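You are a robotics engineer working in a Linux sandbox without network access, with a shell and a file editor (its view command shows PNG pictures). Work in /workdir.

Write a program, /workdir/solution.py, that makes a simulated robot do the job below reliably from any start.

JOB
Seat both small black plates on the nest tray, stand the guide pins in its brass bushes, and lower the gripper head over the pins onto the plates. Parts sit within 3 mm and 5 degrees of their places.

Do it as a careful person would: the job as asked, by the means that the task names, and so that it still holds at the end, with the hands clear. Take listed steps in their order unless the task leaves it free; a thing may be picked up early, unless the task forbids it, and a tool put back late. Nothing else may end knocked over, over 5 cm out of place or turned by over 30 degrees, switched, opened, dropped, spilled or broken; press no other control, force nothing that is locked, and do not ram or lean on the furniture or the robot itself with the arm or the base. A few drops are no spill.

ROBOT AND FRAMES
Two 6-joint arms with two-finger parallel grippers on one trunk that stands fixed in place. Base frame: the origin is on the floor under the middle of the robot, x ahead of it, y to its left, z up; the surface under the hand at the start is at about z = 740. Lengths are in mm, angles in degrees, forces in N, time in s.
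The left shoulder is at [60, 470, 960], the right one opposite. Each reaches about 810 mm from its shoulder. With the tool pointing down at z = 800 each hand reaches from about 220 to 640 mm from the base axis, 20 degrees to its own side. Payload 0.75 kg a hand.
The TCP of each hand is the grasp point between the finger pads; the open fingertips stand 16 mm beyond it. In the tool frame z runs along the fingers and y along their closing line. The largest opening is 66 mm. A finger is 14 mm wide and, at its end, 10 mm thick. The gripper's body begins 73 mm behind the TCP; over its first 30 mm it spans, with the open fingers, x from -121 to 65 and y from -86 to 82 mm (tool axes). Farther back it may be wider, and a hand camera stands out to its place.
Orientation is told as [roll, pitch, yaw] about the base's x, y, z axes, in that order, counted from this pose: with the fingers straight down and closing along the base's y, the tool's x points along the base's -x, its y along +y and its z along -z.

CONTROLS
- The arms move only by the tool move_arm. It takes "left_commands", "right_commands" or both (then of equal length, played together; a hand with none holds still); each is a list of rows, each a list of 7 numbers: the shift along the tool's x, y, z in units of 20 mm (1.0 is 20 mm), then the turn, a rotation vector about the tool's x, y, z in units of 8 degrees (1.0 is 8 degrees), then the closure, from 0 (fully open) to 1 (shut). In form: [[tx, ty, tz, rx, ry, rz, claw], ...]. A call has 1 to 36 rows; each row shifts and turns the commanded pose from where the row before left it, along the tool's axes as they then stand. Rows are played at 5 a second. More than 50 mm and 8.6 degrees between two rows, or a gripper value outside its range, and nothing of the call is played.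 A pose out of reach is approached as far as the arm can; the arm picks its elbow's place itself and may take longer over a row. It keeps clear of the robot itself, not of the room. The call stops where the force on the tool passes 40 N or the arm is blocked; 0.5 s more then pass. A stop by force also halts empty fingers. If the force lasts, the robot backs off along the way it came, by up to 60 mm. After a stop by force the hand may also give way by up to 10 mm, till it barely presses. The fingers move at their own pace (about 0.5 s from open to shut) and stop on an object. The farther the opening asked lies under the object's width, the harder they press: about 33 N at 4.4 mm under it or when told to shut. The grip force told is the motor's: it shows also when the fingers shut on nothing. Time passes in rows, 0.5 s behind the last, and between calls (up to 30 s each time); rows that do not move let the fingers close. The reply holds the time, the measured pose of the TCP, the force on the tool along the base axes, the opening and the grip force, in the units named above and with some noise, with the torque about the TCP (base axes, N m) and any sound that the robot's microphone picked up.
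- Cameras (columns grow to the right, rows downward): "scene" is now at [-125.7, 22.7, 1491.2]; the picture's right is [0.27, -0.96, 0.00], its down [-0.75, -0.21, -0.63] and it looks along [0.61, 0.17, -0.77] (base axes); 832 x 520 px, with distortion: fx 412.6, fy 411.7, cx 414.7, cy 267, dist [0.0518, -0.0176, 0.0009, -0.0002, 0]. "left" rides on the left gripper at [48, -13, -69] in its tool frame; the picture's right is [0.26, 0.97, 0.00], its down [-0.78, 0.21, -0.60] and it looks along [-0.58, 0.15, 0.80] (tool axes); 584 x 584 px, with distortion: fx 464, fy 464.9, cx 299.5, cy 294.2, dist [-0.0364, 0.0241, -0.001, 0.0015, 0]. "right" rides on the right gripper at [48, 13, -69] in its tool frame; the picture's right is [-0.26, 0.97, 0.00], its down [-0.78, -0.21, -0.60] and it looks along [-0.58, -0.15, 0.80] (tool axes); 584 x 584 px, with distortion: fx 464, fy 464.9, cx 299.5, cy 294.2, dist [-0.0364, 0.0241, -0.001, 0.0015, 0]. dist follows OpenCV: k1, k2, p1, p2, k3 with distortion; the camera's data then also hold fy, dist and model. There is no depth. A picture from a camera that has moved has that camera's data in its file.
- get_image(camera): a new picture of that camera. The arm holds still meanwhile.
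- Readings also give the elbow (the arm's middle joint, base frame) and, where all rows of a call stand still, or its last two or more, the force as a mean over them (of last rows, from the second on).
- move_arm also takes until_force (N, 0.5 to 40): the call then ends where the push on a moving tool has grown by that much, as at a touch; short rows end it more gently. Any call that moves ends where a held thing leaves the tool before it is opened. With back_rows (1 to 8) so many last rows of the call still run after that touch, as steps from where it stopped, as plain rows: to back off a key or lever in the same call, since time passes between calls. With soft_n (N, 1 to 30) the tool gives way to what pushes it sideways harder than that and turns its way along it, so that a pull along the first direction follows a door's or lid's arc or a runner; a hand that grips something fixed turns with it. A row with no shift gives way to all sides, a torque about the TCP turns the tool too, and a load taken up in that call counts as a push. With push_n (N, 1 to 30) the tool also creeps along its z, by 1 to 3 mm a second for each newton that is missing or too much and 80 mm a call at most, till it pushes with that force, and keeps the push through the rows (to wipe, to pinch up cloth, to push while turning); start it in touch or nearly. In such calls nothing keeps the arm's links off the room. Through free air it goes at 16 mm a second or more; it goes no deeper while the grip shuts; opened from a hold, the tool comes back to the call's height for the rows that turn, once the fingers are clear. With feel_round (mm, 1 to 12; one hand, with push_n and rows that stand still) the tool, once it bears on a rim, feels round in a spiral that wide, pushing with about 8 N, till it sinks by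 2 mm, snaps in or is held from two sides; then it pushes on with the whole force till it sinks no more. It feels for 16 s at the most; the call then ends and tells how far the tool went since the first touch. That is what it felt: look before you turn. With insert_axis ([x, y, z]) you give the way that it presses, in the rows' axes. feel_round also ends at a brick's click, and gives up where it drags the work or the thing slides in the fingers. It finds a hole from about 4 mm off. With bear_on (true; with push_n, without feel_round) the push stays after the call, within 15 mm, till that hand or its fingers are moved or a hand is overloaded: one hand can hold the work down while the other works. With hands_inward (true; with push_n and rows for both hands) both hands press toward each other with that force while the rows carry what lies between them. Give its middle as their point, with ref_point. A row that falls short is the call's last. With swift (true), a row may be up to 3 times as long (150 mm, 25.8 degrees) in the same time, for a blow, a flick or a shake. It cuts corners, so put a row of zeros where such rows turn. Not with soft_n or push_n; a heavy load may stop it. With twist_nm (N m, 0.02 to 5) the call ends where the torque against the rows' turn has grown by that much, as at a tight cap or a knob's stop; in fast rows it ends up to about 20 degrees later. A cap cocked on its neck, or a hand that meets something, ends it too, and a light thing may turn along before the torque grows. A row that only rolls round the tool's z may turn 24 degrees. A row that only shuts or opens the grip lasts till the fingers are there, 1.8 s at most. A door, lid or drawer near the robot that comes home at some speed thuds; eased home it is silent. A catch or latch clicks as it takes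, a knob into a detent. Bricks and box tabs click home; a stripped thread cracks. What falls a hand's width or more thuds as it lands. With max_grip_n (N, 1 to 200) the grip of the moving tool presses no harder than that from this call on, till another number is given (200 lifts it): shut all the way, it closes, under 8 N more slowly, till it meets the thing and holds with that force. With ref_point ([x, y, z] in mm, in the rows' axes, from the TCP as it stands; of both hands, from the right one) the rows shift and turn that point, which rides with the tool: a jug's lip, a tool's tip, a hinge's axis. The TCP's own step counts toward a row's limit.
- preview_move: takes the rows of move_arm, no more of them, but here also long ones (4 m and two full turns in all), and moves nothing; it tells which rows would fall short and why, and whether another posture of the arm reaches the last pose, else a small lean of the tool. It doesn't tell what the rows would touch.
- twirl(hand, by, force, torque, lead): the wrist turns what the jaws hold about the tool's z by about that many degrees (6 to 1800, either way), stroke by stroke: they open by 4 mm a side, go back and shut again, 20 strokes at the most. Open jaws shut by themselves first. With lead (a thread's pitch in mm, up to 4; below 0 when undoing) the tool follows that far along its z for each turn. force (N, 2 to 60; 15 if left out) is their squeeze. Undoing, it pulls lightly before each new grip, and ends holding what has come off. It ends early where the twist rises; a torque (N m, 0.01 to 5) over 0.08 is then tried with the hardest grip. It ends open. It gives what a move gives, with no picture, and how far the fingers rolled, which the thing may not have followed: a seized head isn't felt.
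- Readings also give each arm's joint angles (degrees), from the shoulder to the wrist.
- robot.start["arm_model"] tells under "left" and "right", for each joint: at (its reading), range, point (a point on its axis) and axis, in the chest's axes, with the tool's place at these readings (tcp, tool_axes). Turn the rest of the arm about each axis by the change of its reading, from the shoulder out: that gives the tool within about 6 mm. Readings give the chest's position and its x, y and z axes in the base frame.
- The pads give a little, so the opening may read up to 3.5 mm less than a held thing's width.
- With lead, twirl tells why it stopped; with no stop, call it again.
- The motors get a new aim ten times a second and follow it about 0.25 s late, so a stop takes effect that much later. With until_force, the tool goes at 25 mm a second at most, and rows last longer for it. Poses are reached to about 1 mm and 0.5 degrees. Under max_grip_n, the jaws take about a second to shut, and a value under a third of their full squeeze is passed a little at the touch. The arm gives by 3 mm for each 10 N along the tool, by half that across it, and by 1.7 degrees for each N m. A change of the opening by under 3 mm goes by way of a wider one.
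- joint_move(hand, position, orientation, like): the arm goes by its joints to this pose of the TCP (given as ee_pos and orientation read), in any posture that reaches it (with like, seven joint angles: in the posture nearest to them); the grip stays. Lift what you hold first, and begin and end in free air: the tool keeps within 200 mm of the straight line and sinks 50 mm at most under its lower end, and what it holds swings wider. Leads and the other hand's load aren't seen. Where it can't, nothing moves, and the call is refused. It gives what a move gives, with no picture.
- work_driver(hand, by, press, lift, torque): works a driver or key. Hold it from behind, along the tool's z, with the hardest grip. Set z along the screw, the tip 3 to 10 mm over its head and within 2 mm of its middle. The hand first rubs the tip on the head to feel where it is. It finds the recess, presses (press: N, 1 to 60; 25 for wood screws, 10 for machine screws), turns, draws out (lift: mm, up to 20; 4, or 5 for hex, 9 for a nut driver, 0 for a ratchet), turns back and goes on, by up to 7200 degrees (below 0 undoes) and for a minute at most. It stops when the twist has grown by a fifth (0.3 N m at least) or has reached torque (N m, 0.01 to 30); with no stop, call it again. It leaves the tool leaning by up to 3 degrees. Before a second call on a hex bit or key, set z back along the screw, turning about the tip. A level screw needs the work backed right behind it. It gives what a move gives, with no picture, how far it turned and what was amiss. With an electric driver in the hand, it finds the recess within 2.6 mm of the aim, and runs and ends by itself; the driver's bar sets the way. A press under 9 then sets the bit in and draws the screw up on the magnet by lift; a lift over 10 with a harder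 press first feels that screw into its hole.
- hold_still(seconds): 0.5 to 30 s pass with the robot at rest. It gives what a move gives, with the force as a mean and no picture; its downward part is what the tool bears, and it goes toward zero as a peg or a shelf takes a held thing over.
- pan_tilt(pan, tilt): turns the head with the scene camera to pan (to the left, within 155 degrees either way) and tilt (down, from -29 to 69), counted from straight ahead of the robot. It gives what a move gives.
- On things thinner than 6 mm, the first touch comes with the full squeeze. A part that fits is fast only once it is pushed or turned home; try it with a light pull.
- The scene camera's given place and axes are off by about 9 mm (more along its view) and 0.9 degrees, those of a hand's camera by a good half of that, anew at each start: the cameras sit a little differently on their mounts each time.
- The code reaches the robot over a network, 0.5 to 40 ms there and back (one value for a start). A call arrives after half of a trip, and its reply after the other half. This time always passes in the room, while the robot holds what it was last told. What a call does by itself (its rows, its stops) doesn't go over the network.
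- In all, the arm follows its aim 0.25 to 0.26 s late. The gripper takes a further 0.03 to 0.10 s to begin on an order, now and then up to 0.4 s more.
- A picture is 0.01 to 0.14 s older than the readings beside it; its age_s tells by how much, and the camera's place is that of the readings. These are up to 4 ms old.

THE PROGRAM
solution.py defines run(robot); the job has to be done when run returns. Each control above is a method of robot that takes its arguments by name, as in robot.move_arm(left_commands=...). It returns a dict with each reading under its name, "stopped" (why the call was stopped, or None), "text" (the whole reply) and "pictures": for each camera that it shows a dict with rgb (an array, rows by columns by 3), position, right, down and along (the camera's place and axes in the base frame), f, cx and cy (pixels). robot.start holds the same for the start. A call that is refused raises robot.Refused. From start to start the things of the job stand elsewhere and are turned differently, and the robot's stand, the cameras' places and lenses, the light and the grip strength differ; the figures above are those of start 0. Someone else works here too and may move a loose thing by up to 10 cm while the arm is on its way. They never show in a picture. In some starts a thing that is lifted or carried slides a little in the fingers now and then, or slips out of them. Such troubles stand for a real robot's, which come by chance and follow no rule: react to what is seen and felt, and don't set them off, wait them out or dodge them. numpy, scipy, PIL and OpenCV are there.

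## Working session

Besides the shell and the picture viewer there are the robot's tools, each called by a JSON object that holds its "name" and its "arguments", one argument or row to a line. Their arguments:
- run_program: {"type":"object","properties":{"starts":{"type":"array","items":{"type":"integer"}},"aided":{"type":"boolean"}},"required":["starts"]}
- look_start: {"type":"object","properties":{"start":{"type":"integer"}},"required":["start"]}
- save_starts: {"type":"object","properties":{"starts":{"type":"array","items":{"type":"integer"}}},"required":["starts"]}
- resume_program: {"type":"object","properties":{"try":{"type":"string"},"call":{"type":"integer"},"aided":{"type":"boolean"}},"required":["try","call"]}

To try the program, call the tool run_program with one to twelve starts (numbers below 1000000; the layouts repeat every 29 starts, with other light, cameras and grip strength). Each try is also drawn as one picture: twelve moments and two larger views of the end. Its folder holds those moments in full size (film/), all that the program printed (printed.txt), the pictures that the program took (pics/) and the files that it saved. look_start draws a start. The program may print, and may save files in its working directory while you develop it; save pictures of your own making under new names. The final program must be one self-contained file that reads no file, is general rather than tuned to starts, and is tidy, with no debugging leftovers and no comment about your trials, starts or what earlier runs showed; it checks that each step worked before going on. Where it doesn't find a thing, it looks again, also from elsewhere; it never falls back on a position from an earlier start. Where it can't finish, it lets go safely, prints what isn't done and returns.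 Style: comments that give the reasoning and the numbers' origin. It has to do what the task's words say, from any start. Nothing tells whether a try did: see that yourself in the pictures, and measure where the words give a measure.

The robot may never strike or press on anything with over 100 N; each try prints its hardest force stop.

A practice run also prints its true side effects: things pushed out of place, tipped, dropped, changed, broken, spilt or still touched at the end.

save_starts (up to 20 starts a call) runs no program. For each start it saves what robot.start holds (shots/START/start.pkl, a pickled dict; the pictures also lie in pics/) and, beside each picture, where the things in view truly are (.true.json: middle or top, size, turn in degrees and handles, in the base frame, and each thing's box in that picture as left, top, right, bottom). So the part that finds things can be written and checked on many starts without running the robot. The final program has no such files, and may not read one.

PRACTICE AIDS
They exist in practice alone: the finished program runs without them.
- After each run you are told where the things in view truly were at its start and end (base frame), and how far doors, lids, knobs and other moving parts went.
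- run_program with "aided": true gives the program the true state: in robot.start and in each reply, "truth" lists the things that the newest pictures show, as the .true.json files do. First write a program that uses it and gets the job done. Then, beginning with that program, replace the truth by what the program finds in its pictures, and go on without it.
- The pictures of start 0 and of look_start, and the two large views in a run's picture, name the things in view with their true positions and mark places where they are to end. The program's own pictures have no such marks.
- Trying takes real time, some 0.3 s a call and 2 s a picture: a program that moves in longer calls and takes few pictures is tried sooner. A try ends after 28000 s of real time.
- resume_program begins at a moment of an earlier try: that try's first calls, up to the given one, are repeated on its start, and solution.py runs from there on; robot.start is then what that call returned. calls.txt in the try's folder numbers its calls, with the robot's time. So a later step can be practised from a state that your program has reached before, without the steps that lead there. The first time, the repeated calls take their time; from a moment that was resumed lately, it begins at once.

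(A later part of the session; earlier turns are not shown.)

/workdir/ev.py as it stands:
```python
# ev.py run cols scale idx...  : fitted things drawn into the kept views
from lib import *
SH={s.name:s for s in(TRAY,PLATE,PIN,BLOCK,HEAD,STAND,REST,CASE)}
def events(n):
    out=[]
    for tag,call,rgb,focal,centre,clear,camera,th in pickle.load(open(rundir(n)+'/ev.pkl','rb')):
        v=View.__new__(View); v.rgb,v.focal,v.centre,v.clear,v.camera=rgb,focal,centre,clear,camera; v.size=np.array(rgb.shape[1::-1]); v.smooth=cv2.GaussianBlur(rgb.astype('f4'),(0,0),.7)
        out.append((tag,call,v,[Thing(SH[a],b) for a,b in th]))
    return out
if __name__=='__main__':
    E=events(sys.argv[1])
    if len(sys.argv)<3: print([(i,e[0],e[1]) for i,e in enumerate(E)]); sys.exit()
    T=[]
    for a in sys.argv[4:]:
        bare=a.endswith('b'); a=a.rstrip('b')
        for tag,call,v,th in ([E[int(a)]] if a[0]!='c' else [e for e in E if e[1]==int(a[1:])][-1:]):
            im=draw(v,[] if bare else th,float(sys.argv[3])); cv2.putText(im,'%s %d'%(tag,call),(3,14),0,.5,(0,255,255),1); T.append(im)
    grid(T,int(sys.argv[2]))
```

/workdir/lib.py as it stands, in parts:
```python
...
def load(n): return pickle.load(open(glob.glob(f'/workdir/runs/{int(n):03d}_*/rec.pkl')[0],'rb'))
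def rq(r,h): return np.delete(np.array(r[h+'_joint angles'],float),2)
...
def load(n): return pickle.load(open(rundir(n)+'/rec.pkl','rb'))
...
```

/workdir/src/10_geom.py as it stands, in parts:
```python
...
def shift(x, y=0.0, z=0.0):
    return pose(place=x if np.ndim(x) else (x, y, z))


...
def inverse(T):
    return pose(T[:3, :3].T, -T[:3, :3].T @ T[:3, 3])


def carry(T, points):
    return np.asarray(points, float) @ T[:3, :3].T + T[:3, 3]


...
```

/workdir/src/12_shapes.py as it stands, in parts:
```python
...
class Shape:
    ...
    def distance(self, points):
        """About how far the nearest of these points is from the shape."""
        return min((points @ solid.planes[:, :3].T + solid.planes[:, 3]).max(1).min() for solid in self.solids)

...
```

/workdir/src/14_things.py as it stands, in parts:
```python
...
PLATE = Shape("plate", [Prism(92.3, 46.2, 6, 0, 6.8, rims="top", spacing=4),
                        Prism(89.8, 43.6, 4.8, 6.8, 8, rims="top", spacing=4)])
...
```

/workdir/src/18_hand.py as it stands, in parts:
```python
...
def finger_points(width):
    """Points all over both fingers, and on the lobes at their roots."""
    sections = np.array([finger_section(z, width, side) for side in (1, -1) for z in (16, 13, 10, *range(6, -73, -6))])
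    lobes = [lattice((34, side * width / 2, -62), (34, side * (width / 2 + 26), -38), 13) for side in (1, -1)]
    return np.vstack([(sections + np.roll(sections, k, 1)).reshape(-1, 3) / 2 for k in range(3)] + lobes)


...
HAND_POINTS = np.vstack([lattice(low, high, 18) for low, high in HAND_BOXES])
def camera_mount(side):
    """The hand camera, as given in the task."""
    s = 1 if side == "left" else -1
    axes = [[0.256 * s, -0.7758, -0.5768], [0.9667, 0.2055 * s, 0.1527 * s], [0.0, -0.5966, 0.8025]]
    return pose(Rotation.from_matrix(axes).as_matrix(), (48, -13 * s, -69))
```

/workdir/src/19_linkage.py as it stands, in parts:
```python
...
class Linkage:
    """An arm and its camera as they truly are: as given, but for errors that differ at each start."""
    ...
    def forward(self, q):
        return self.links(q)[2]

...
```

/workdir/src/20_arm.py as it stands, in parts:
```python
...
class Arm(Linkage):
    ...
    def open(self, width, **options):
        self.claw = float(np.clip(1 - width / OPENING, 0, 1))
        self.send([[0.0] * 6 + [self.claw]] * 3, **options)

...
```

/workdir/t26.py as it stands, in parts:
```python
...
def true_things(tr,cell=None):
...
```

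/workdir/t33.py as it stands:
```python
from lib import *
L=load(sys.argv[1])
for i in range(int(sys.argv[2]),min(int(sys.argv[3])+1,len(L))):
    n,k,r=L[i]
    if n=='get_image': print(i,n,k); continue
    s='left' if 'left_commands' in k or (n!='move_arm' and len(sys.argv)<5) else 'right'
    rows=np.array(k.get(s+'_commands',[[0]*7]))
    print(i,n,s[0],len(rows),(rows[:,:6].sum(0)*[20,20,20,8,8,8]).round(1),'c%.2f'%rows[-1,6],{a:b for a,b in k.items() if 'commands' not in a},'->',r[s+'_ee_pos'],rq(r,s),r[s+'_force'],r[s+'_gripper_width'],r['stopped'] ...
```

{"name": "run_program", "arguments": {
  "starts": [4,5,21],
  "aided": true
}}

```text
start 4: the program ran to its end; ended at 215 s after 86 calls; force stops 0; side effects: none; picture: runs/021_start4/film.png
truly, at the start (base frame, mm): small black plate middle [453.0, 194.0, 744.0], turned 52.0 degrees; guide pin middle [313.0, -84.0, 792.0], turned -80.0 degrees; small black plate middle [568.0, 7.0, 744.0], turned -106.0 degrees; guide pin middle [363.0, -75.0, 792.0], turned -80.0 degrees; gripper head middle [628.0, 160.0, 785.0], turned 85.0 degrees; pin block middle [338.0, -80.0, 752.0], turned -80.0 degrees; case middle [320.0, -205.0, 748.0], turned -87.0 degrees; case middle [440.0, -205.0, 748.0], turned -92.0 degrees; ribbed rest middle [455.0, 15.0, 748.0], turned -90.0 degrees; nest tray middle [315.0, 140.0, 757.0], turned -90.0 degrees; brown mailer left inner wall middle [353.0, -339.0, 741.0], turned to -0.0 degrees (shut 90.0, open 0.0); blue plug middle [324.0, 351.0, 746.0], turned -90.0 degrees; red plug middle [392.0, 351.0, 746.0], turned -90.0 degrees; brown mailer left wall top middle [353.0, -370.0, 741.0], turned to -0.0 degrees (shut 90.0, open 0.0); yellow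 plug middle [256.0, 351.0, 746.0], turned -90.0 degrees; brown mailer left outer wall middle [353.0, -402.0, 741.0], turned to -0.0 degrees (shut 90.0, open 0.0)
truly, at the end (base frame, mm): small black plate middle [453.0, 194.0, 744.0], turned 52.0 degrees; guide pin middle [313.0, -84.0, 792.0], turned -80.0 degrees; small black plate middle [568.0, 7.0, 744.0], turned -106.0 degrees; guide pin middle [363.0, -75.0, 792.0], turned -80.0 degrees; gripper head middle [628.0, 160.0, 785.0], turned 85.0 degrees; ribbed rest middle [455.0, 15.0, 748.0], turned -90.0 degrees; parking stand middle [555.0, 145.0, 761.0], turned -90.0 degrees; pin block middle [338.0, -80.0, 752.0], turned -80.0 degrees; case middle [440.0, -205.0, 748.0], turned -92.0 degrees; nest tray middle [315.0, 140.0, 757.0], turned -90.0 degrees; brown mailer middle [353.0, -515.0, 741.0], turned -90.0 degrees; brown mailer front wall middle [279.0, -515.0, 741.0], turned to 0.0 degrees (shut 90.0, open 0.0); brown mailer right front ear middle [280.0, -615.0, 741.0], turned to -0.0 degrees (shut 90.0, open 0.0); brown mailer back wall middle [428.0, -515.0, 741.0], turned to -0.0 degrees (shut 90.0, open 0.0); brown mailer right outer wall middle [353.0, -628.0, 741.0], turned to -0.0 degrees (shut 90.0, open 0.0); brown mailer left front ear middle [280.0, -415.0, 741.0], turned to -0.0 degrees (shut 90.0, open 0.0)
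truly, parts that move: brown mailer left inner wall turns from 90 (shut) to 0 (open) degrees: -0 at the start, -0 to -0 on the way, -0 at the end; brown mailer left wall top turns from 90 (shut) to 0 (open) degrees: -0 at the start, -0 to -0 on the way, -0 at the end; brown mailer left outer wall turns from 90 (shut) to 0 (open) degrees: -0 at the start, -0 to -0 on the way, -0 at the end; brown mailer front wall turns from 90 (shut) to 0 (open) degrees: 0 at the start, 0 to 0 on the way, 0 at the end; brown mailer back wall turns from 90 (shut) to 0 (open) degrees: -0 at the start, -0 to -0 on the way, -0 at the end; brown mailer left front ear turns from 90 (shut) to 0 (open) degrees: -0 at the start, -0 to -0 on the way, -0 at the end; brown mailer right back ear turns from 90 (shut) to 0 (open) degrees: 0 at the start, 0 to 0 on the way, 0 at the end; brown mailer left back ear turns from 90 (shut) to 0 (open) degrees: 0 at the start, 0 to 0 on the way, 0 at the end
[73]   found head 0.89 [629.5 165.  785.2] [-0.  -0.1 84.8]
[73]   found plate 0.87 [570.1  11.2 743. ] [ -0.1  -0.8 164.1]
[73]   found plate 0.92 [454.3 198.1 742.4] [  0.1   0.1 141.9]
[73]   found case 0.94 [ 442.7 -201.6  747.2] [ -0.    0.2 -91.6]
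[73]   found case 0.90 [ 322.4 -202.1  746.8] [ 0.   0.  93.1]
[73]   found pin block 0.82 [340.  -76.5 751.9] [ 0.1  0.1 10.6]
[73]   found rest 0.95 [456.9  19.3 746.6] [  0.    0.  -89.8]
[73]   found stand 0.91 [556.6 149.6 759.7] [ -0.1   0.  -89.8]
[73]   pin? 0.75 251 [315.8 -81.1 791.7]
[73]   pin? 0.75 300 [364.8 -72.  791.9]
[73] tray [316.3 143.  740.    0.    0.    0.1]
[73] PLAN plate left 2.70 True lean 32.99 58 62
[79] hover plate 0.96 109 moved [-0.   0.6 -0. ] ([568.0, 7.0, 744.0], -106.0, 0)
[86] down [-1.4 -4.2  3.6 -0.4 -0.3 -0.3] [-1.  -2.5  8.7]
CRASH Traceback (most recent call last):
  File "solution.py", line 1402, in run
    try: _run(r)
         ~~~~^^^
  File "solution.py", line 1372, in run
    cell.pick(thing,a); cell.put(b,ENTRY[shape])
    ~~~~~~~~~^^^^^^^^^
  File "solution.py", line 1306, in pick
    raise Mishap("the fingers met something beside the %s" % shape.name)
<run_path>.Mishap: the fingers met something beside the plate

calls 87 pics 23 cpu 55

start 5: the program ran to its end; ended at 325 s after 170 calls; force stops 0; side effects: none; picture: runs/021_start5/film.png
truly, at the start (base frame, mm): small black plate middle [467.0, 227.0, 746.0], turned 69.0 degrees; guide pin middle [287.0, 65.0, 792.0], turned -98.0 degrees; small black plate middle [430.0, -1.0, 744.0], turned -84.0 degrees; guide pin middle [337.0, 57.0, 792.0], turned -98.0 degrees; gripper head middle [663.0, 203.0, 789.0], turned 113.0 degrees; red plug middle [392.0, 452.0, 746.0], turned -90.0 degrees; case middle [320.0, -105.0, 748.0], turned -87.0 degrees; nest tray middle [315.0, 240.0, 757.0], turned -90.0 degrees; case middle [440.0, -105.0, 748.0], turned -92.0 degrees; pin block middle [312.0, 61.0, 752.0], turned -98.0 degrees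; blue plug middle [324.0, 452.0, 746.0], turned -90.0 degrees; parking stand middle [591.0, 209.0, 761.0], turned -125.0 degrees; red plug middle [426.0, 542.0, 746.0], turned -90.0 degrees; yellow plug middle [256.0, 452.0, 746.0], turned -90.0 degrees; blue plug middle [358.0, 542.0, 746.0], turned -90.0 degrees; brown mailer left inner wall middle [353.0, -239.0, 741.0], turned to -0.0 degrees (shut 90.0, open 0.0)
truly, at the end (base frame, mm): small black plate middle [317.0, 275.0, 775.0], turned 88.0 degrees; guide pin middle [315.0, 324.0, 801.0], turned -90.0 degrees; small black plate middle [315.0, 208.0, 772.0], turned 90.0 degrees; guide pin middle [336.0, 58.0, 792.0], turned -115.0 degrees; gripper head middle [663.0, 203.0, 789.0], turned 113.0 degrees; pin block middle [311.0, 62.0, 752.0], turned -99.0 degrees; ribbed rest middle [469.0, 118.0, 748.0], turned -93.0 degrees; case middle [320.0, -105.0, 748.0], turned -87.0 degrees; nest tray middle [315.0, 240.0, 757.0], turned -90.0 degrees; case middle [440.0, -105.0, 748.0], turned -92.0 degrees; brown mailer right outer wall middle [353.0, -527.0, 741.0], turned to -0.0 degrees (shut 90.0, open 0.0); brown mailer right wall top middle [353.0, -560.0, 741.0], turned to -0.0 degrees (shut 90.0, open 0.0); brown mailer right front ear middle [280.0, -514.0, 741.0], turned to -0.0 degrees (shut 90.0, open 0.0); brown mailer right inner wall middle [353.0, -591.0, 741.0], turned to -0.0 degrees (shut 90.0, open 0.0); brown mailer right back ear middle [426.0, -514.0, 741.0], turned to 0.0 degrees (shut 90.0, open 0.0); brown mailer middle [353.0, -415.0, 741.0], turned -90.0 degrees
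truly, parts that move: brown mailer left inner wall turns from 90 (shut) to 0 (open) degrees: -0 at the start, -0 to -0 on the way, -0 at the end; brown mailer right outer wall turns from 90 (shut) to 0 (open) degrees: -0 at the start, -0 to -0 on the way, -0 at the end; brown mailer right wall top turns from 90 (shut) to 0 (open) degrees: -0 at the start, -0 to -0 on the way, -0 at the end; brown mailer right front ear turns from 90 (shut) to 0 (open) degrees: -0 at the start, -0 to -0 on the way, -0 at the end; brown mailer right inner wall turns from 90 (shut) to 0 (open) degrees: -0 at the start, -0 to -0 on the way, -0 at the end; brown mailer right back ear turns from 90 (shut) to 0 (open) degrees: 0 at the start, 0 to 0 on the way, 0 at the end; brown mailer front wall turns from 90 (shut) to 0 (open) degrees: 0 at the start, 0 to 0 on the way, 0 at the end; brown mailer back wall turns from 90 (shut) to 0 (open) degrees: -0 at the start, -0 to -0 on the way, -0 at the end
te 0.95 99 moved [-0.4 -0.2  0.4] ([430.0, -1.0, 744.0], -84.0, 0)
[109] down [ 0.  -0.2 -1.2 -0.1 -0.1  0.1] [-3.2  4.5  2.7]
[110] shut 45.30 [-3.9  4.7  1.9]
[113] held 0.84 91 [ 0.7 -0.2  0.2 -0.2 -0.   0.4] [0.2 0.  0.1 0.4 0.3 0.1] [431.8  -7.7 785.5] ([430.0, -1.0, 786.0], -85.0, 0)
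[118] held 0.91 92 [-0.2 -0.  -0.1 -0.  -0.  -0. ] [0.2 0.  0.1 0.3 0.3 0.1] [318.8 202.7 791.2] ([316.0, 208.0, 792.0], 90.0, 1)
[118] tray 0.68 54 [-0.3  0.4  0.4 -0.   0.1  0.1] [0.3 0.1 0.5 0.2 0.3 0.2]
[120] near [ 0.  -0.6  6.7 -0.4  0.   0.1] [ 1.9 -1.3  1.5]
[121] down [-0.2 -0.2 -0.5 -0.4 -0.  -0.1] [-1.4  1.4  8.7]
[125] after 0.95 96 [-0.5  0.2 -1.1  0.1  0.3 -0.2] ([315.0, 208.0, 772.0], 90.0, 0)
[125] PLAN pin left 0.00 True lean 0.39 28 28
[131] hover pin 0.77 60 moved [-0.2 -0.4  0.3] ([287.0, 65.0, 792.0], -98.0, 0)
[134] down [-0.1  0.  -3.1 -0.3  0.1 -0.2] [ 0.5 -1.9  0.9]
[135] shut 11.30 [-0.6  1.   4.1]
[138] held 0.68 45 [-3.   0.3  0.7  0.5  2.7 -0. ] [0.5 0.3 1.4 0.5 1.1 1. ] [289.8  60.7 832.3] ([286.0, 66.0, 834.0], -99.0, 0)
[141] held 0.71 40 [-0.3  0.1  0.   0.2  0.2 -0. ] [0.5 0.2 1.3 0.5 1.1 1. ] [319.6 316.  839.4] ([314.0, 321.0, 841.0], -90.0, 3)
[141] tray 0.67 52 [-0.   0.1 -0.6 -0.1  0.  -0. ] [0.4 0.1 0.8 0.2 0.3 0.2]
[150] near [-0.8  1.1 24.7  0.2  0.1  0.2] [-1.2  1.7 -0.2]
[151] STOPPED stopped in row 8 (left hand): the force on the tool changed by as much as was asked; the commanded pose now lies on the row's line, as far along as the tool got
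[151] down [ 0.7 -0.5  0.2  0.1 -0.   0.1] [ 2.8 -1.6 -6.1]
[155] after 0.84 72 [-1.4 -0.4  0.9 -0.1  0.7 -0. ] ([315.0, 324.0, 801.0], -90.0, 0)
[155] PLAN pin left 0.00 True lean 0.47 28 28
[161] hover pin 0.75 60 moved [-1.2  0.2  0.4] ([336.0, 58.0, 792.0], -99.0, 0)
[166] down [ 1.5 -0.1 -0.4 -0.2 -0.3  0.2] [ 2.7 -5.2 -1.8]
[167] shut 11.40 [ 3.3 -4.  -0.1]
[168] STOPPED stopped in row 7 (left hand): the held thing left the tool; the commanded pose is now the measured one
CRASH Traceback (most recent call last):
  File "solution.py", line 1402, in run
    try: _run(r)
         ~~~~^^^
  File "solution.py", line 1372, in run
    cell.pick(thing,a); cell.put(b,ENTRY[shape])
    ~~~~~~~~~^^^^^^^^^
  File "solution.py", line 1315, in pick
    self.check_load(arm)
    ~~~~~~~~~~~~~~~^^^^^
  File "solution.py", line 1321, in check_load
    raise Mishap("the %s slipped out of the fingers" % arm.load.shape.name)
<run_path>.Mishap: the pin slipped out of the fingers

calls 171 pics 36 cpu 70

start 21: the program ran to its end; ended at 506 s after 279 calls; force stops 0; side effects: none; picture: runs/021_start21/film.png
truly, at the start (base frame, mm): small black plate middle [455.0, 91.0, 744.0], turned -118.0 degrees; guide pin middle [305.0, -65.0, 792.0], turned -89.0 degrees; small black plate middle [412.0, -218.0, 752.0], turned -173.0 degrees; guide pin middle [355.0, -64.0, 792.0], turned -89.0 degrees; gripper head middle [625.0, -81.0, 785.0], turned -175.0 degrees; nest tray middle [315.0, 90.0, 757.0], turned -90.0 degrees; red plug middle [392.0, 302.0, 746.0], turned -90.0 degrees; case middle [320.0, -255.0, 748.0], turned -87.0 degrees; parking stand middle [555.0, 95.0, 761.0], turned -90.0 degrees; blue plug middle [324.0, 302.0, 746.0], turned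 -90.0 degrees; ribbed rest middle [455.0, -35.0, 748.0], turned -90.0 degrees; case middle [458.0, -299.0, 748.0], turned -88.0 degrees; pin block middle [330.0, -64.0, 752.0], turned -89.0 degrees; yellow plug middle [256.0, 302.0, 746.0], turned -90.0 degrees; brown mailer left inner wall middle [353.0, -389.0, 741.0], turned to -0.0 degrees (shut 90.0, open 0.0); blue plug middle [358.0, 392.0, 746.0], turned -90.0 degrees
truly, at the end (base frame, mm): small black plate middle [315.0, 122.0, 772.0], turned 90.0 degrees; guide pin middle [399.0, 175.0, 755.0], turned 89.0 degrees; small black plate middle [315.0, 58.0, 772.0], turned -90.0 degrees; guide pin middle [315.0, 7.0, 801.0], turned -101.0 degrees; gripper head middle [315.0, 92.0, 821.0], turned -90.0 degrees; brown mailer middle [353.0, -565.0, 741.0], turned -90.0 degrees; brown mailer front wall middle [279.0, -565.0, 741.0], turned to 0.0 degrees (shut 90.0, open 0.0); brown mailer left outer wall middle [353.0, -452.0, 741.0], turned to -0.0 degrees (shut 90.0, open 0.0); brown mailer left front ear middle [280.0, -465.0, 741.0], turned to -0.0 degrees (shut 90.0, open 0.0); brown mailer left wall top middle [353.0, -420.0, 741.0], turned to -0.0 degrees (shut 90.0, open 0.0); brown mailer back wall middle [428.0, -565.0, 741.0], turned to -0.0 degrees (shut 90.0, open 0.0); brown mailer left back ear middle [426.0, -465.0, 741.0], turned to 0.0 degrees (shut 90.0, open 0.0); blue plug middle [358.0, 392.0, 746.0], turned -90.0 degrees; yellow plug middle [290.0, 392.0, 746.0], turned -90.0 degrees; brown mailer left inner wall middle [353.0, -389.0, 741.0], turned to -0.0 degrees (shut 90.0, open 0.0); red plug middle [426.0, 392.0, 746.0], turned -90.0 degrees
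truly, parts that move: brown mailer left inner wall turns from 90 (shut) to 0 (open) degrees: -0 at the start, -0 to -0 on the way, -0 at the end; brown mailer left wall top turns from 90 (shut) to 0 (open) degrees: -0 at the start, -0 to -0 on the way, -0 at the end; brown mailer front wall turns from 90 (shut) to 0 (open) degrees: 0 at the start, 0 to 0 on the way, 0 at the end; brown mailer left outer wall turns from 90 (shut) to 0 (open) degrees: -0 at the start, -0 to -0 on the way, -0 at the end; brown mailer left front ear turns from 90 (shut) to 0 (open) degrees: -0 at the start, -0 to -0 on the way, -0 at the end; brown mailer back wall turns from 90 (shut) to 0 (open) degrees: -0 at the start, -0 to -0 on the way, -0 at the end; brown mailer left back ear turns from 90 (shut) to 0 (open) degrees: 0 at the start, 0 to 0 on the way, 0 at the end; brown mailer right front ear turns from 90 (shut) to 0 (open) degrees: -0 at the start, -0 to -0 on the way, -0 at the end
]
[197] near [ 0.   0.2 25.  -0.  -0.2 -0.1] [ 2.1 -4.  -1.8]
[198] down [ 1.3 -1.6 -2.9 -0.2 -0.3 -0. ] [-0.4 -0.3  3.4]
[202] after 0.21 72 [-0.2  0.9  0.   0.2  0.1 -0. ] ([399.0, 175.0, 755.0], 89.0, 79)
[202] PLAN pin right 0.00 True lean 0.50 28 28
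[209] hover pin 0.82 60 moved [0.  0.2 0.7] ([355.0, -64.0, 792.0], -89.0, 0)
[217] down [-1.2 -0.6 -1.6 -0.3  0.   0.2] [ 5.1  5.  -1.9]
[218] shut 11.20 [ 4.3  4.8 -0.6]
[221] held 0.75 51 [ 1.2 -0.6 -0.1  0.2  0.3 -0. ] [0.5 0.2 1.1 0.4 0.8 1. ] [352.8 -62.9 835.5] ([355.0, -64.0, 835.0], -89.0, 0)
[224] held 0.80 51 [-0.  -0.   0.2  0.3 -0.4 -0. ] [0.5 0.2 1.1 0.3 0.8 1. ] [312.3   9.3 838.5] ([314.0, 8.0, 838.0], -100.0, 0)
[224] tray 0.70 51 [-0.3 -0.6  0.   0.   0.1  0. ] [0.4 0.1 0.9 0.2 0.3 0.2]
[228] near [-0.   0.1 23.8 -0.1 -0.1 -0.2] [ 0.7  2.  -0.4]
[229] STOPPED stopped in row 8 (right hand): the force on the tool changed by as much as was asked; the commanded pose now lies on the row's line, as far along as the tool got
[229] down [-0.4  0.7  1.4 -0.1  0.1 -0.2] [-1.4 -3.5 -1.1]
[230] STOPPED stopped in row 2 (right hand): the force on the tool changed by as much as was asked; the commanded pose now lies on the row's line, as far along as the tool got
[230] down [-0.5  0.5  1.8 -0.1  0.1 -0.2] [-1.9 -3.  -1.3]
[233] held 0.79 51 [-0.  -0.1  0.1 -0.1  0.1 -0. ] [0.4 0.2 1.1 0.3 0.8 1. ] [313.3   6.2 833.1] ([315.0, 5.0, 833.0], -101.0, 1)
[233] tray 0.73 51 [-1.1 -0.2  1.2 -0.1 -0.  -0. ] [0.4 0.1 0.8 0.2 0.3 0.2]
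[241] near [ 0.   0.4 25.8  0.  -0.   0.1] [0.3 0.4 0.6]
[242] down [ 0.2 -0.  -0.7  0.1  0.  -0.3] [0.1 2.  7.9]
[246] after 0.81 72 [ 1.1  0.3  0.4 -0.  -0.4  0. ] ([315.0, 6.0, 801.0], -101.0, 0)
[246] PLAN head right 8.85 True lean 44.11 56 56
[252] hover head 0.85 186 moved [-1.3  0.3  0.2] ([625.0, -81.0, 785.0], -175.0, 0)
[254] down [-0.2 -0.8 -1.4  0.2  0.1 -0. ] [-4.7 -4.4  1.3]
[255] shut 39.90 [-5.9 -5.6  2. ]
[259] held 0.87 93 [-0.6  0.2  1.4 -0.5  0.8  0.1] [0.1 0.  0.1 0.1 0.2 0.1] [619.2 -82.  827.6] ([620.0, -82.0, 830.0], -176.0, 9)
[267] held 0.80 90 [ 0.1  0.4 -1.3  0.1 -0.8 -0. ] [0.1 0.  0.1 0.1 0.2 0.1] [315.6  92.2 882.4] ([316.0, 92.0, 883.0], -90.0, 0)
[267] tray 0.72 20 [ 0.4 -0.1  0.   0.  -0.   0.1] [0.2 0.3 0.5 0.3 0.3 0.1]
[271] near [ 0.3  0.6 42.   0.2 -0.   0.1] [-2.2 -4.4 -3. ]
[272] down [-0.3  1.5  0.2  0.7  0.3  0.1] [-1.6 -3.9  2.6]
[276] after 0.81 172 [-1.4 -0.3 -0.3 -0.2 -0.6  0.3] ([315.0, 92.0, 821.0], -90.0, 0)
calls 280 pics 46 cpu 83
```

```bash
cd /workdir; for s in 4 5 21; do echo == $s; sed -n '12,$p' runs/021_start$s/printed.txt | cut -c1-190; done
```

```text
== 4
[73] PLAN plate left 2.70 True lean 32.99 58 62
[79] hover plate 0.96 109 moved [-0.   0.6 -0. ] ([568.0, 7.0, 744.0], -106.0, 0)
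[86] down [-1.4 -4.2  3.6 -0.4 -0.3 -0.3] [-1.  -2.5  8.7]
CRASH Traceback (most recent call last):
  File "solution.py", line 1402, in run
    try: _run(r)
         ~~~~^^^
  File "solution.py", line 1372, in run
    cell.pick(thing,a); cell.put(b,ENTRY[shape])
    ~~~~~~~~~^^^^^^^^^
  File "solution.py", line 1306, in pick
    raise Mishap("the fingers met something beside the %s" % shape.name)
<run_path>.Mishap: the fingers met something beside the plate

calls 87 pics 23 cpu 55
== 5
[71] PLAN plate left 1.56 True lean 5.17 62 62
[77] hover plate 0.87 96 moved [-0.2  0.3  0.5] ([467.0, 227.0, 746.0], 69.0, 5)
[84] down [ 0.7  0.1 -0.6  0.3 -0.3 -0.4] [ 3.3 -1.1  1.5]
[85] shut 45.50 [1.3 0.9 3.9]
[88] held 0.81 93 [ 1.2  1.2 -0.2 -0.8 -0.1 -0.3] [0.3 0.  0.1 0.3 0.2 0.1] [468.7 222.6 787.1] ([465.0, 229.0, 788.0], 69.0, 4)
[92] held 0.86 93 [-0.2 -0.1  0.1 -0.3  0.1 -0. ] [0.3 0.  0.1 0.3 0.2 0.1] [318.8 266.8 789.9] ([315.0, 272.0, 791.0], 90.0, 0)
[92] tray 0.77 61 [-0.1  0.  -0.7  0.   0.1 -0.2] [0.1 0.1 0.2 0.2 0.2 0.1]
[95] near [ 0.4  0.4  6.2  0.1  0.2 -0.1] [ 1.2  0.3 -2.9]
[96] STOPPED stopped in row 4 (left hand): the force on the tool changed by as much as was asked; the commanded pose now lies on the row's line, as far along as the tool got
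[96] down [ 1.6  0.2  1.1  0.  -0.1 -0.2] [-1.4  0.9  3.7]
[100] after 0.89 96 [ 1.3  0.   1.8 -0.3  1.9 -0.2] ([317.0, 272.0, 774.0], 90.0, 2)
[100] PLAN plate left 1.79 True lean 11.74 62 62
[106] hover plate 0.95 99 moved [-0.4 -0.2  0.4] ([430.0, -1.0, 744.0], -84.0, 0)
[109] down [ 0.  -0.2 -1.2 -0.1 -0.1  0.1] [-3.2  4.5  2.7]
[110] shut 45.30 [-3.9  4.7  1.9]
[113] held 0.84 91 [ 0.7 -0.2  0.2 -0.2 -0.   0.4] [0.2 0.  0.1 0.4 0.3 0.1] [431.8  -7.7 785.5] ([430.0, -1.0, 786.0], -85.0, 0)
[118] held 0.91 92 [-0.2 -0.  -0.1 -0.  -0.  -0. ] [0.2 0.  0.1 0.3 0.3 0.1] [318.8 202.7 791.2] ([316.0, 208.0, 792.0], 90.0, 1)
[118] tray 0.68 54 [-0.3  0.4  0.4 -0.   0.1  0.1] [0.3 0.1 0.5 0.2 0.3 0.2]
[120] near [ 0.  -0.6  6.7 -0.4  0.   0.1] [ 1.9 -1.3  1.5]
[121] down [-0.2 -0.2 -0.5 -0.4 -0.  -0.1] [-1.4  1.4  8.7]
[125] after 0.95 96 [-0.5  0.2 -1.1  0.1  0.3 -0.2] ([315.0, 208.0, 772.0], 90.0, 0)
[125] PLAN pin left 0.00 True lean 0.39 28 28
[131] hover pin 0.77 60 moved [-0.2 -0.4  0.3] ([287.0, 65.0, 792.0], -98.0, 0)
[134] down [-0.1  0.  -3.1 -0.3  0.1 -0.2] [ 0.5 -1.9  0.9]
[135] shut 11.30 [-0.6  1.   4.1]
[138] held 0.68 45 [-3.   0.3  0.7  0.5  2.7 -0. ] [0.5 0.3 1.4 0.5 1.1 1. ] [289.8  60.7 832.3] ([286.0, 66.0, 834.0], -99.0, 0)
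[141] held 0.71 40 [-0.3  0.1  0.   0.2  0.2 -0. ] [0.5 0.2 1.3 0.5 1.1 1. ] [319.6 316.  839.4] ([314.0, 321.0, 841.0], -90.0, 3)
[141] tray 0.67 52 [-0.   0.1 -0.6 -0.1  0.  -0. ] [0.4 0.1 0.8 0.2 0.3 0.2]
[150] near [-0.8  1.1 24.7  0.2  0.1  0.2] [-1.2  1.7 -0.2]
[151] STOPPED stopped in row 8 (left hand): the force on the tool changed by as much as was asked; the commanded pose now lies on the row's line, as far along as the tool got
[151] down [ 0.7 -0.5  0.2  0.1 -0.   0.1] [ 2.8 -1.6 -6.1]
[155] after 0.84 72 [-1.4 -0.4  0.9 -0.1  0.7 -0. ] ([315.0, 324.0, 801.0], -90.0, 0)
[155] PLAN pin left 0.00 True lean 0.47 28 28
[161] hover pin 0.75 60 moved [-1.2  0.2  0.4] ([336.0, 58.0, 792.0], -99.0, 0)
[166] down [ 1.5 -0.1 -0.4 -0.2 -0.3  0.2] [ 2.7 -5.2 -1.8]
[167] shut 11.40 [ 3.3 -4.  -0.1]
[168] STOPPED stopped in row 7 (left hand): the held thing left the tool; the commanded pose is now the measured one
CRASH Traceback (most recent call last):
  File "solution.py", line 1402, in run
    try: _run(r)
         ~~~~^^^
  File "solution.py", line 1372, in run
    cell.pick(thing,a); cell.put(b,ENTRY[shape])
    ~~~~~~~~~^^^^^^^^^
  File "solution.py", line 1315, in pick
    self.check_load(arm)
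    ~~~~~~~~~~~~~~~^^^^^
  File "solution.py", line 1321, in check_load
    raise Mishap("the %s slipped out of the fingers" % arm.load.shape.name)
<run_path>.Mishap: the pin slipped out of the fingers

calls 171 pics 36 cpu 70
== 21
[74] PLAN plate left 5.76 True lean 12.02 55.00 62
[80] hover plate 0.89 148 moved [-0.6  0.2  1.4] ([455.0, 91.0, 744.0], -118.0, 0)
[86] down [-0.9  0.2 -1.8  0.2  0.3 -0.1] [-2.3  1.8  1.2]
[87] shut 45.10 [-3.3  2.3  0.4]
[90] held 0.88 128 [-0.8 -0.2 -0.7  0.2  0.1 -0. ] [0.1 0.  0.1 0.2 0.1 0.1] [454.3  92.  785.7] ([455.0, 91.0, 787.0], -118.0, 0)
[95] held 0.85 128 [-0.  0.  0. -0.  0.  0.] [0.1 0.  0.1 0.2 0.1 0.1] [315.6 119.9 794.6] ([317.0, 119.0, 795.0], 90.0, 0)
[95] tray 0.88 103 [-0.2 -0.2  0.   0.  -0.2 -0.1] [0.1 0.1 0.1 0.1 0.1 0.1]
[101] near [-0.1 -0.3  9.3  0.2  0.1  0. ] [ 0.2  1.1 -2.5]
[102] STOPPED stopped in row 5 (left hand): the force on the tool changed by as much as was asked; the commanded pose now lies on the row's line, as far along as the tool got
[102] down [ 0.2 -0.1  3.1  0.   0.2 -0.2] [-2.2  1.2  1.3]
[103] STOPPED stopped in row 3 (left hand): the force on the tool changed by as much as was asked; the commanded pose now lies on the row's line, as far along as the tool got
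[103] down [-0.  -0.3  3.2 -0.   0.2 -0.3] [-1.9  1.6  0.5]
[107] held 0.81 129 [ 0.4 -0.   3.5 -0.2  0.  -0. ] [0.1 0.  0.1 0.2 0.1 0.1] [314.2 123.1 785. ] ([315.0, 122.0, 786.0], 90.0, 0)
[107] tray 0.79 67 [ 0.1 -0.  -0.1 -0.  -0.1  0. ] [0.1 0.1 0.1 0.1 0.1 0.1]
[109] near [-0.1  0.3  7.   0.2  0.1 -0.1] [-0.9  0.  -0.5]
[110] down [-1.   0.2 -0.3  0.1  0.3 -0.2] [-1.1  1.9  6.5]
[114] after 0.93 148 [ 0.3  0.2 -0.3  0.  -0.1 -0.2] ([315.0, 122.0, 772.0], 90.0, 0)
[114] PLAN plate right 0.92 True lean 21.27 62 58
[121] hover plate 0.94 122 moved [-0.6  0.7  1.2] ([412.0, -218.0, 752.0], -173.0, 11)
[123] down [ 0.3  0.8  0.6  0.1  0.1 -0. ] [0.9 1.3 2. ]
[124] shut 45.50 [-1.7  0.1  4.5]
[127] held 0.90 130 [-0.2  0.8 -0.3 -0.3 -0.1  0.1] [0.  0.  0.1 0.2 0.1 0.1] [ 411.6 -216.9  796.5] ([413.0, -217.0, 796.0], -173.0, 12)
[132] held 0.90 129 [ 0.1  0.  -0.   0.1  0.  -0. ] [0.  0.  0.1 0.3 0.1 0.1] [315.6  59.4 792.4] ([316.0, 59.0, 793.0], -90.0, 0)
[132] tray 0.67 55 [-0.4 -0.4  0.4 -0.   0.  -0. ] [0.5 0.3 0.6 0.2 0.3 0.3]
[141] near [ 2.2  0.4  9.1  0.3 -0.2 -0.1] [-3.1 -7.3  0.6]
[142] down [0.2 0.1 0.1 0.3 0.  0.1] [1.1 2.  5. ]
[146] after 0.93 126 [ 0.4  0.  -0.5 -0.3  0.1  0. ] ([315.0, 58.0, 772.0], -90.0, 0)
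[146] PLAN pin left 0.23 True lean 13.26 28 28
[153] hover pin 0.63 60 moved [-0.  -0.8  0.1] ([305.0, -65.0, 792.0], -89.0, 0)
[160] down [ 1.4  1.4  0.6  0.1 -0.2 -0.2] [-3.4  6.1  1.4]
[161] shut 10.80 [ 1.  -1.1  3.8]
[164] held 0.40 53 [ 0.3 -0.3  1.7 -1.  -0.5  0.2] [0.9 0.4 1.6 0.6 1.6 1. ] [304.9 -64.8 832.9] ([306.0, -65.0, 811.0], -75.0, 1)
[167] held 0.28 52 [-1.7 -0.2  2.5 -0.2  1.   0. ] [0.8 0.2 1.2 0.6 2.  1. ] [315.2 175.7 838.5] ([324.0, 174.0, 820.0], 27.0, 15)
[167] tray 0.72 56 [-0.4  0.2  0.   0.1  0.  -0.1] [0.5 0.1 0.8 0.2 0.2 0.2]
[176] near [-2.  -0.8 25.6 -0.   0.5 -0.3] [ 0.4 -0.7 -2.8]
[177] STOPPED stopped in row 6 (left hand): the force on the tool changed by as much as was asked; the commanded pose now lies on the row's line, as far along as the tool got
[177] down [ 1.3 -6.8 18.2 -1.  -0.3 -0.1] [ 0.3 -0.3  2.8]
[178] STOPPED stopped in row 2 (left hand): the force on the tool changed by as much as was asked; the commanded pose now lies on the row's line, as far along as the tool got
[178] down [ 0.4 -6.2 17.3 -0.9 -0.3 -0.3] [-0.8  0.5  3.8]
[181] held 0.25 52 [-0.2  0.3 -1.6  0.4  0.9 -0.1] [0.9 0.3 1.6 0.7 2.3 1. ] [313.7 169.7 837.9] ([325.0, 170.0, 818.0], 27.0, 17)
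[181] tray 0.72 59 [-0.7 -0.1 -0.   0.1  0.1 -0.1] [0.4 0.1 0.8 0.2 0.2 0.2]
[190] near [-1.4  0.1 26.3  0.1  0.2  0.1] [ 1.5 -1.2 -2.4]
[191] STOPPED stopped in row 5 (left hand): the force on the tool changed by as much as was asked; the commanded pose now lies on the row's line, as far along as the tool got
[191] down [-1.1  0.1 18.9  0.1  0.3 -0.1] [0.3 1.5 0.2]
[192] STOPPED stopped in row 3 (left hand): the force on the tool changed by as much as was asked; the commanded pose now lies on the row's line, as far along as the tool got
[192] down [-1.  -1.3 18.7 -0.1  0.1 -0.4] [ 0.2 -0.3  2.2]
[195] held 0.28 53 [-0.8 -0.3  2.6 -0.7  2.6  0.2] [0.8 0.3 1.1 0.4 0.8 1. ] [312.6 174.8 833.2] ([324.0, 176.0, 817.0], 27.0, 19)
[195] tray 0.76 54 [-0.3 -0.1  0.1  0.1  0.  -0. ] [0.5 0.1 0.7 0.2 0.2 0.2]
[197] near [ 0.   0.2 25.  -0.  -0.2 -0.1] [ 2.1 -4.  -1.8]
[198] down [ 1.3 -1.6 -2.9 -0.2 -0.3 -0. ] [-0.4 -0.3  3.4]
[202] after 0.21 72 [-0.2  0.9  0.   0.2  0.1 -0. ] ([399.0, 175.0, 755.0], 89.0, 79)
[202] PLAN pin right 0.00 True lean 0.50 28 28
[209] hover pin 0.82 60 moved [0.  0.2 0.7] ([355.0, -64.0, 792.0], -89.0, 0)
[217] down [-1.2 -0.6 -1.6 -0.3  0.   0.2] [ 5.1  5.  -1.9]
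[218] shut 11.20 [ 4.3  4.8 -0.6]
[221] held 0.75 51 [ 1.2 -0.6 -0.1  0.2  0.3 -0. ] [0.5 0.2 1.1 0.4 0.8 1. ] [352.8 -62.9 835.5] ([355.0, -64.0, 835.0], -89.0, 0)
[224] held 0.80 51 [-0.  -0.   0.2  0.3 -0.4 -0. ] [0.5 0.2 1.1 0.3 0.8 1. ] [312.3   9.3 838.5] ([314.0, 8.0, 838.0], -100.0, 0)
[224] tray 0.70 51 [-0.3 -0.6  0.   0.   0.1  0. ] [0.4 0.1 0.9 0.2 0.3 0.2]
[228] near [-0.   0.1 23.8 -0.1 -0.1 -0.2] [ 0.7  2.  -0.4]
[229] STOPPED stopped in row 8 (right hand): the force on the tool changed by as much as was asked; the commanded pose now lies on the row's line, as far along as the tool got
[229] down [-0.4  0.7  1.4 -0.1  0.1 -0.2] [-1.4 -3.5 -1.1]
[230] STOPPED stopped in row 2 (right hand): the force on the tool changed by as much as was asked; the commanded pose now lies on the row's line, as far along as the tool got
[230] down [-0.5  0.5  1.8 -0.1  0.1 -0.2] [-1.9 -3.  -1.3]
[233] held 0.79 51 [-0.  -0.1  0.1 -0.1  0.1 -0. ] [0.4 0.2 1.1 0.3 0.8 1. ] [313.3   6.2 833.1] ([315.0, 5.0, 833.0], -101.0, 1)
[233] tray 0.73 51 [-1.1 -0.2  1.2 -0.1 -0.  -0. ] [0.4 0.1 0.8 0.2 0.3 0.2]
[241] near [ 0.   0.4 25.8  0.  -0.   0.1] [0.3 0.4 0.6]
[242] down [ 0.2 -0.  -0.7  0.1  0.  -0.3] [0.1 2.  7.9]
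[246] after 0.81 72 [ 1.1  0.3  0.4 -0.  -0.4  0. ] ([315.0, 6.0, 801.0], -101.0, 0)
[246] PLAN head right 8.85 True lean 44.11 56 56
[252] hover head 0.85 186 moved [-1.3  0.3  0.2] ([625.0, -81.0, 785.0], -175.0, 0)
[254] down [-0.2 -0.8 -1.4  0.2  0.1 -0. ] [-4.7 -4.4  1.3]
[255] shut 39.90 [-5.9 -5.6  2. ]
[259] held 0.87 93 [-0.6  0.2  1.4 -0.5  0.8  0.1] [0.1 0.  0.1 0.1 0.2 0.1] [619.2 -82.  827.6] ([620.0, -82.0, 830.0], -176.0, 9)
[267] held 0.80 90 [ 0.1  0.4 -1.3  0.1 -0.8 -0. ] [0.1 0.  0.1 0.1 0.2 0.1] [315.6  92.2 882.4] ([316.0, 92.0, 883.0], -90.0, 0)
[267] tray 0.72 20 [ 0.4 -0.1  0.   0.  -0.   0.1] [0.2 0.3 0.5 0.3 0.3 0.1]
[271] near [ 0.3  0.6 42.   0.2 -0.   0.1] [-2.2 -4.4 -3. ]
[272] down [-0.3  1.5  0.2  0.7  0.3  0.1] [-1.6 -3.9  2.6]
[276] after 0.81 172 [-1.4 -0.3 -0.3 -0.2 -0.6  0.3] ([315.0, 92.0, 821.0], -90.0, 0)
calls 280 pics 46 cpu 83
```

```bash
cd /workdir; python t33.py 21.4 77 86 | cut -c1-200; python ev.py 21.21 3 0.8 c164 c167 c221 c259 c267 c276
```

```text
77 move_arm l 6 [-83.8 -18.2  71.6   4.7  -8.3   2.9] c0.12 {} -> [524.0, 27.4, 795.1] [  48.9   54.    60.4  -26.5   41.2 -130.4] [-1.1, 0.9, 0.3] 58.1 
78 hold_still l 1 [0 0 0 0 0 0] c0.00 {'seconds': 0.5} -> [523.9, 27.4, 794.8] [  48.9   54.1   60.4  -26.5   41.2 -130.4] [-0.2, 0.3, 1.5] 58.1 
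79 get_image {'camera': 'left'}
80 move_arm l 3 [ 8.6  2.3 34.  -0.4  0.6 -0.4] c0.12 {} -> [543.8, 17.5, 766.8] [  47.9   61.8   50.2  -24.7   42.6 -133.4] [-4.9, 6.8, 1.7] 58.1 
81 move_arm l 2 [-7.5 -3.1  4.2  0.5 -0.6  0.1] c0.12 {} -> [542.1, 19.7, 760.5] [  47.9   62.    51.2  -24.9   42.  -133. ] [-3.3, 2.5, 0.9] 58.1 
82 move_arm l 2 [ 5.7  1.6 -2.7 -0.2  0.7 -0.3] c0.12 {} -> [545.5, 19.5, 763.8] [  47.9   62.2   50.1  -24.9   42.8 -133. ] [-3.9, 4.5, 1.5] 58.1 
83 move_arm l 3 [-0.   0.8 14.3 -0.3  0.1  0.1] c0.12 {} -> [550.7, 11.9, 757.0] [  47.9   64.9   46.2  -24.4   43.2 -134.1] [-7.0, 6.6, 5.7] 57.7 
84 move_arm l 2 [-6.6 -6.8  4.8  0.6 -1.1 -0.1] c0.12 {} -> [550.8, 11.7, 756.7] [  47.8   64.8   46.5  -24.4   42.8 -133.9] [-2.7, -0.6, 9.1] 57.6 
85 move_arm l 2 [-1.6 -4.   2.8  0.4 -0.4 -0.1] c0.12 {} -> [550.8, 11.8, 756.7] [  47.8   64.8   46.6  -24.4   42.7 -133.9] [2.1, -6.0, 10.2] 57.6 
86 move_arm l 2 [-1.4 -4.1  2.8  0.4 -0.4 -0.1] c0.12 {} -> [550.7, 11.8, 756.8] [  47.8   64.8   46.4  -24.2   42.9 -134.1] [-1.0, -2.5, 8.7] 57.6 
```

View /workdir/v/a.png

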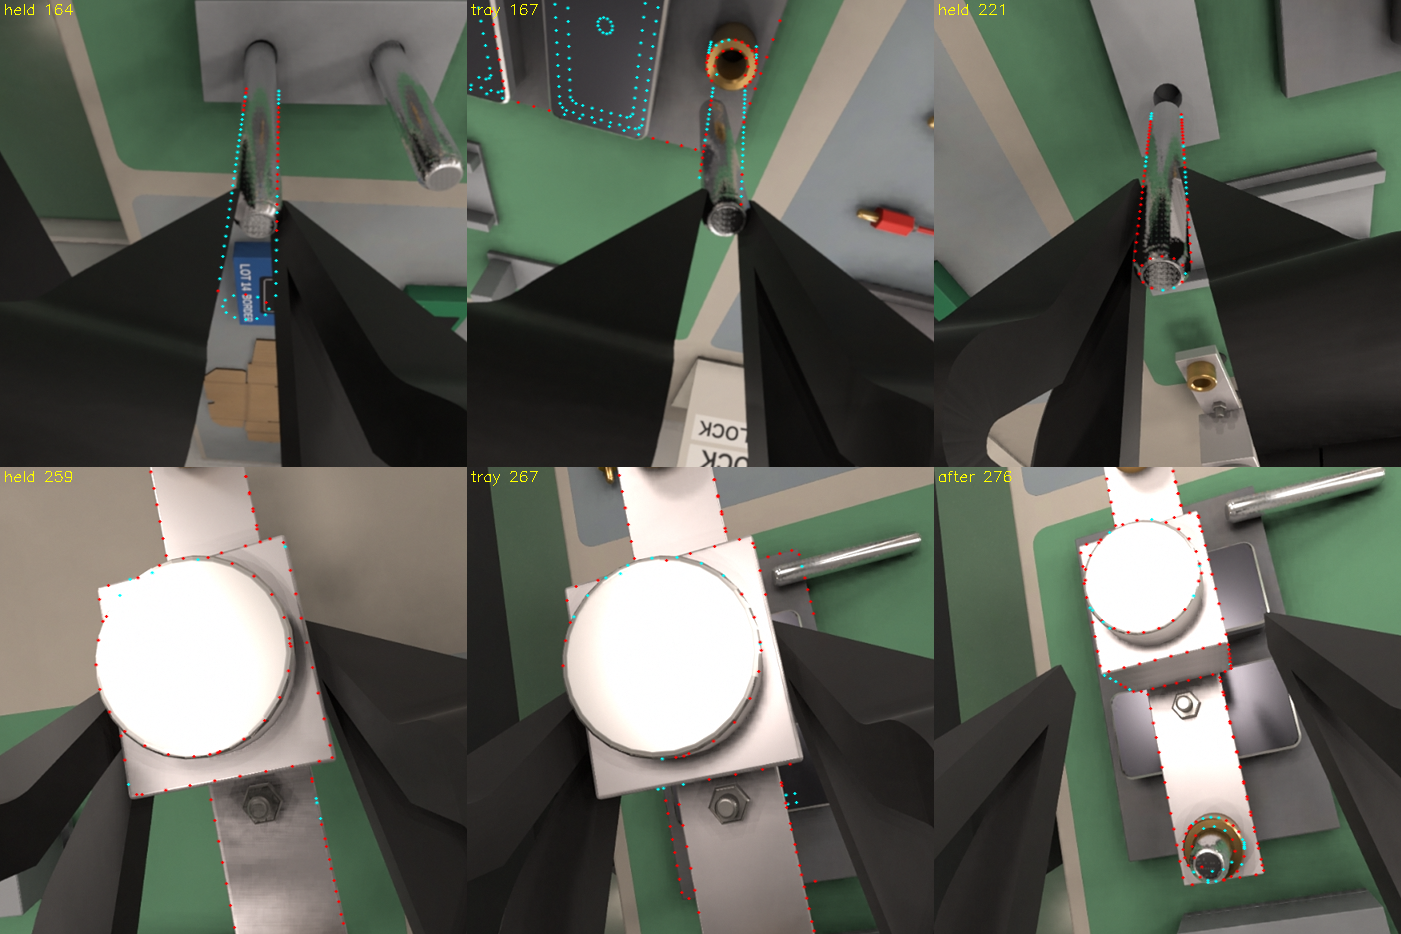

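```bash
cd /workdir; cat > t34.py <<'EOF'
from ev import *
from t26 import true_things
TR=pickle.load(open('truth.pkl','rb'))
for run,calls in(('21.4',(82,83,86)),('16.4',(83,84))):
    L=load(run); tag,call,v,th=events(run)[0]; r0=L[call-1][2]
    a=Linkage('left'); TH=true_things(list(TR[4].values())); pl=min((t for t in TH if t.shape is PLATE),key=lambda t:np.linalg.norm(t.middle-th[0].middle))
    cam=shift(pl.middle-th[0].middle)@v.camera; fix=cam@inverse(camera_mount('left'))@inverse(a.forward(rq(r0,'left')))
    for c in calls:
        T=fix@a.forward(rq(L[c][2],'left')); print(run,c,T[:3,3],T[:3,2],T[:3,0])
        for t in TH:
            for name,P in(('fingers',finger_points(L[c][2]['left_gripper_width'])),('body',HAND_POINTS)):
                W=carry(inverse(t.pose)@T,P); d=[t.shape.distance(w[None]) for w in W]
                if min(d)<14: print('   ',t.shape.name,name,round(min(d),1),P[np.argmin(d)])
EOF
python t34.py; python ev.py 21.4 1 1 0; python - <<'EOF'
import cv2
a=cv2.imread('/workdir/runs/021_start4/film.png'); b=cv2.imread('/workdir/v/a.png'); import numpy as np
c=cv2.resize(a[600:1000,180:480],None,fx=1.46,fy=1.46); cv2.imwrite('/workdir/v/a.png',np.hstack([b,c[:584]]))
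EOF
```

```text
21.4 82 [541.98  14.51 777.49] [ 0.52 -0.14 -0.84] [ 0.81 -0.23  0.54]
    stand fingers 10.4 [-15.8  -48.95 -24.  ]
21.4 83 [547.09   7.98 770.37] [ 0.52 -0.15 -0.84] [ 0.81 -0.23  0.54]
    plate fingers 8.2 [ -1.4  -28.85  16.  ]
    stand fingers 9.0 [-20.12 -54.15 -36.  ]
21.4 86 [547.49   8.16 770.46] [ 0.52 -0.15 -0.84] [ 0.81 -0.23  0.54]
    plate fingers 8.2 [ -1.4 -30.7  16. ]
    stand fingers 8.8 [-20.12 -54.1  -36.  ]
16.4 83 [548.16  11.6  769.3 ] [ 0.52 -0.15 -0.84] [ 0.81 -0.22  0.54]
    plate fingers 8.1 [ -1.4 -30.9  16. ]
    stand fingers 6.8 [-20.12 -56.2  -36.  ]
16.4 84 [549.86  12.15 769.32] [ 0.52 -0.15 -0.84] [ 0.81 -0.22  0.54]
    plate fingers 7.0 [ -1.4 -24.6  16. ]
    stand fingers 10.9 [-20.12 -48.   -36.  ]
```

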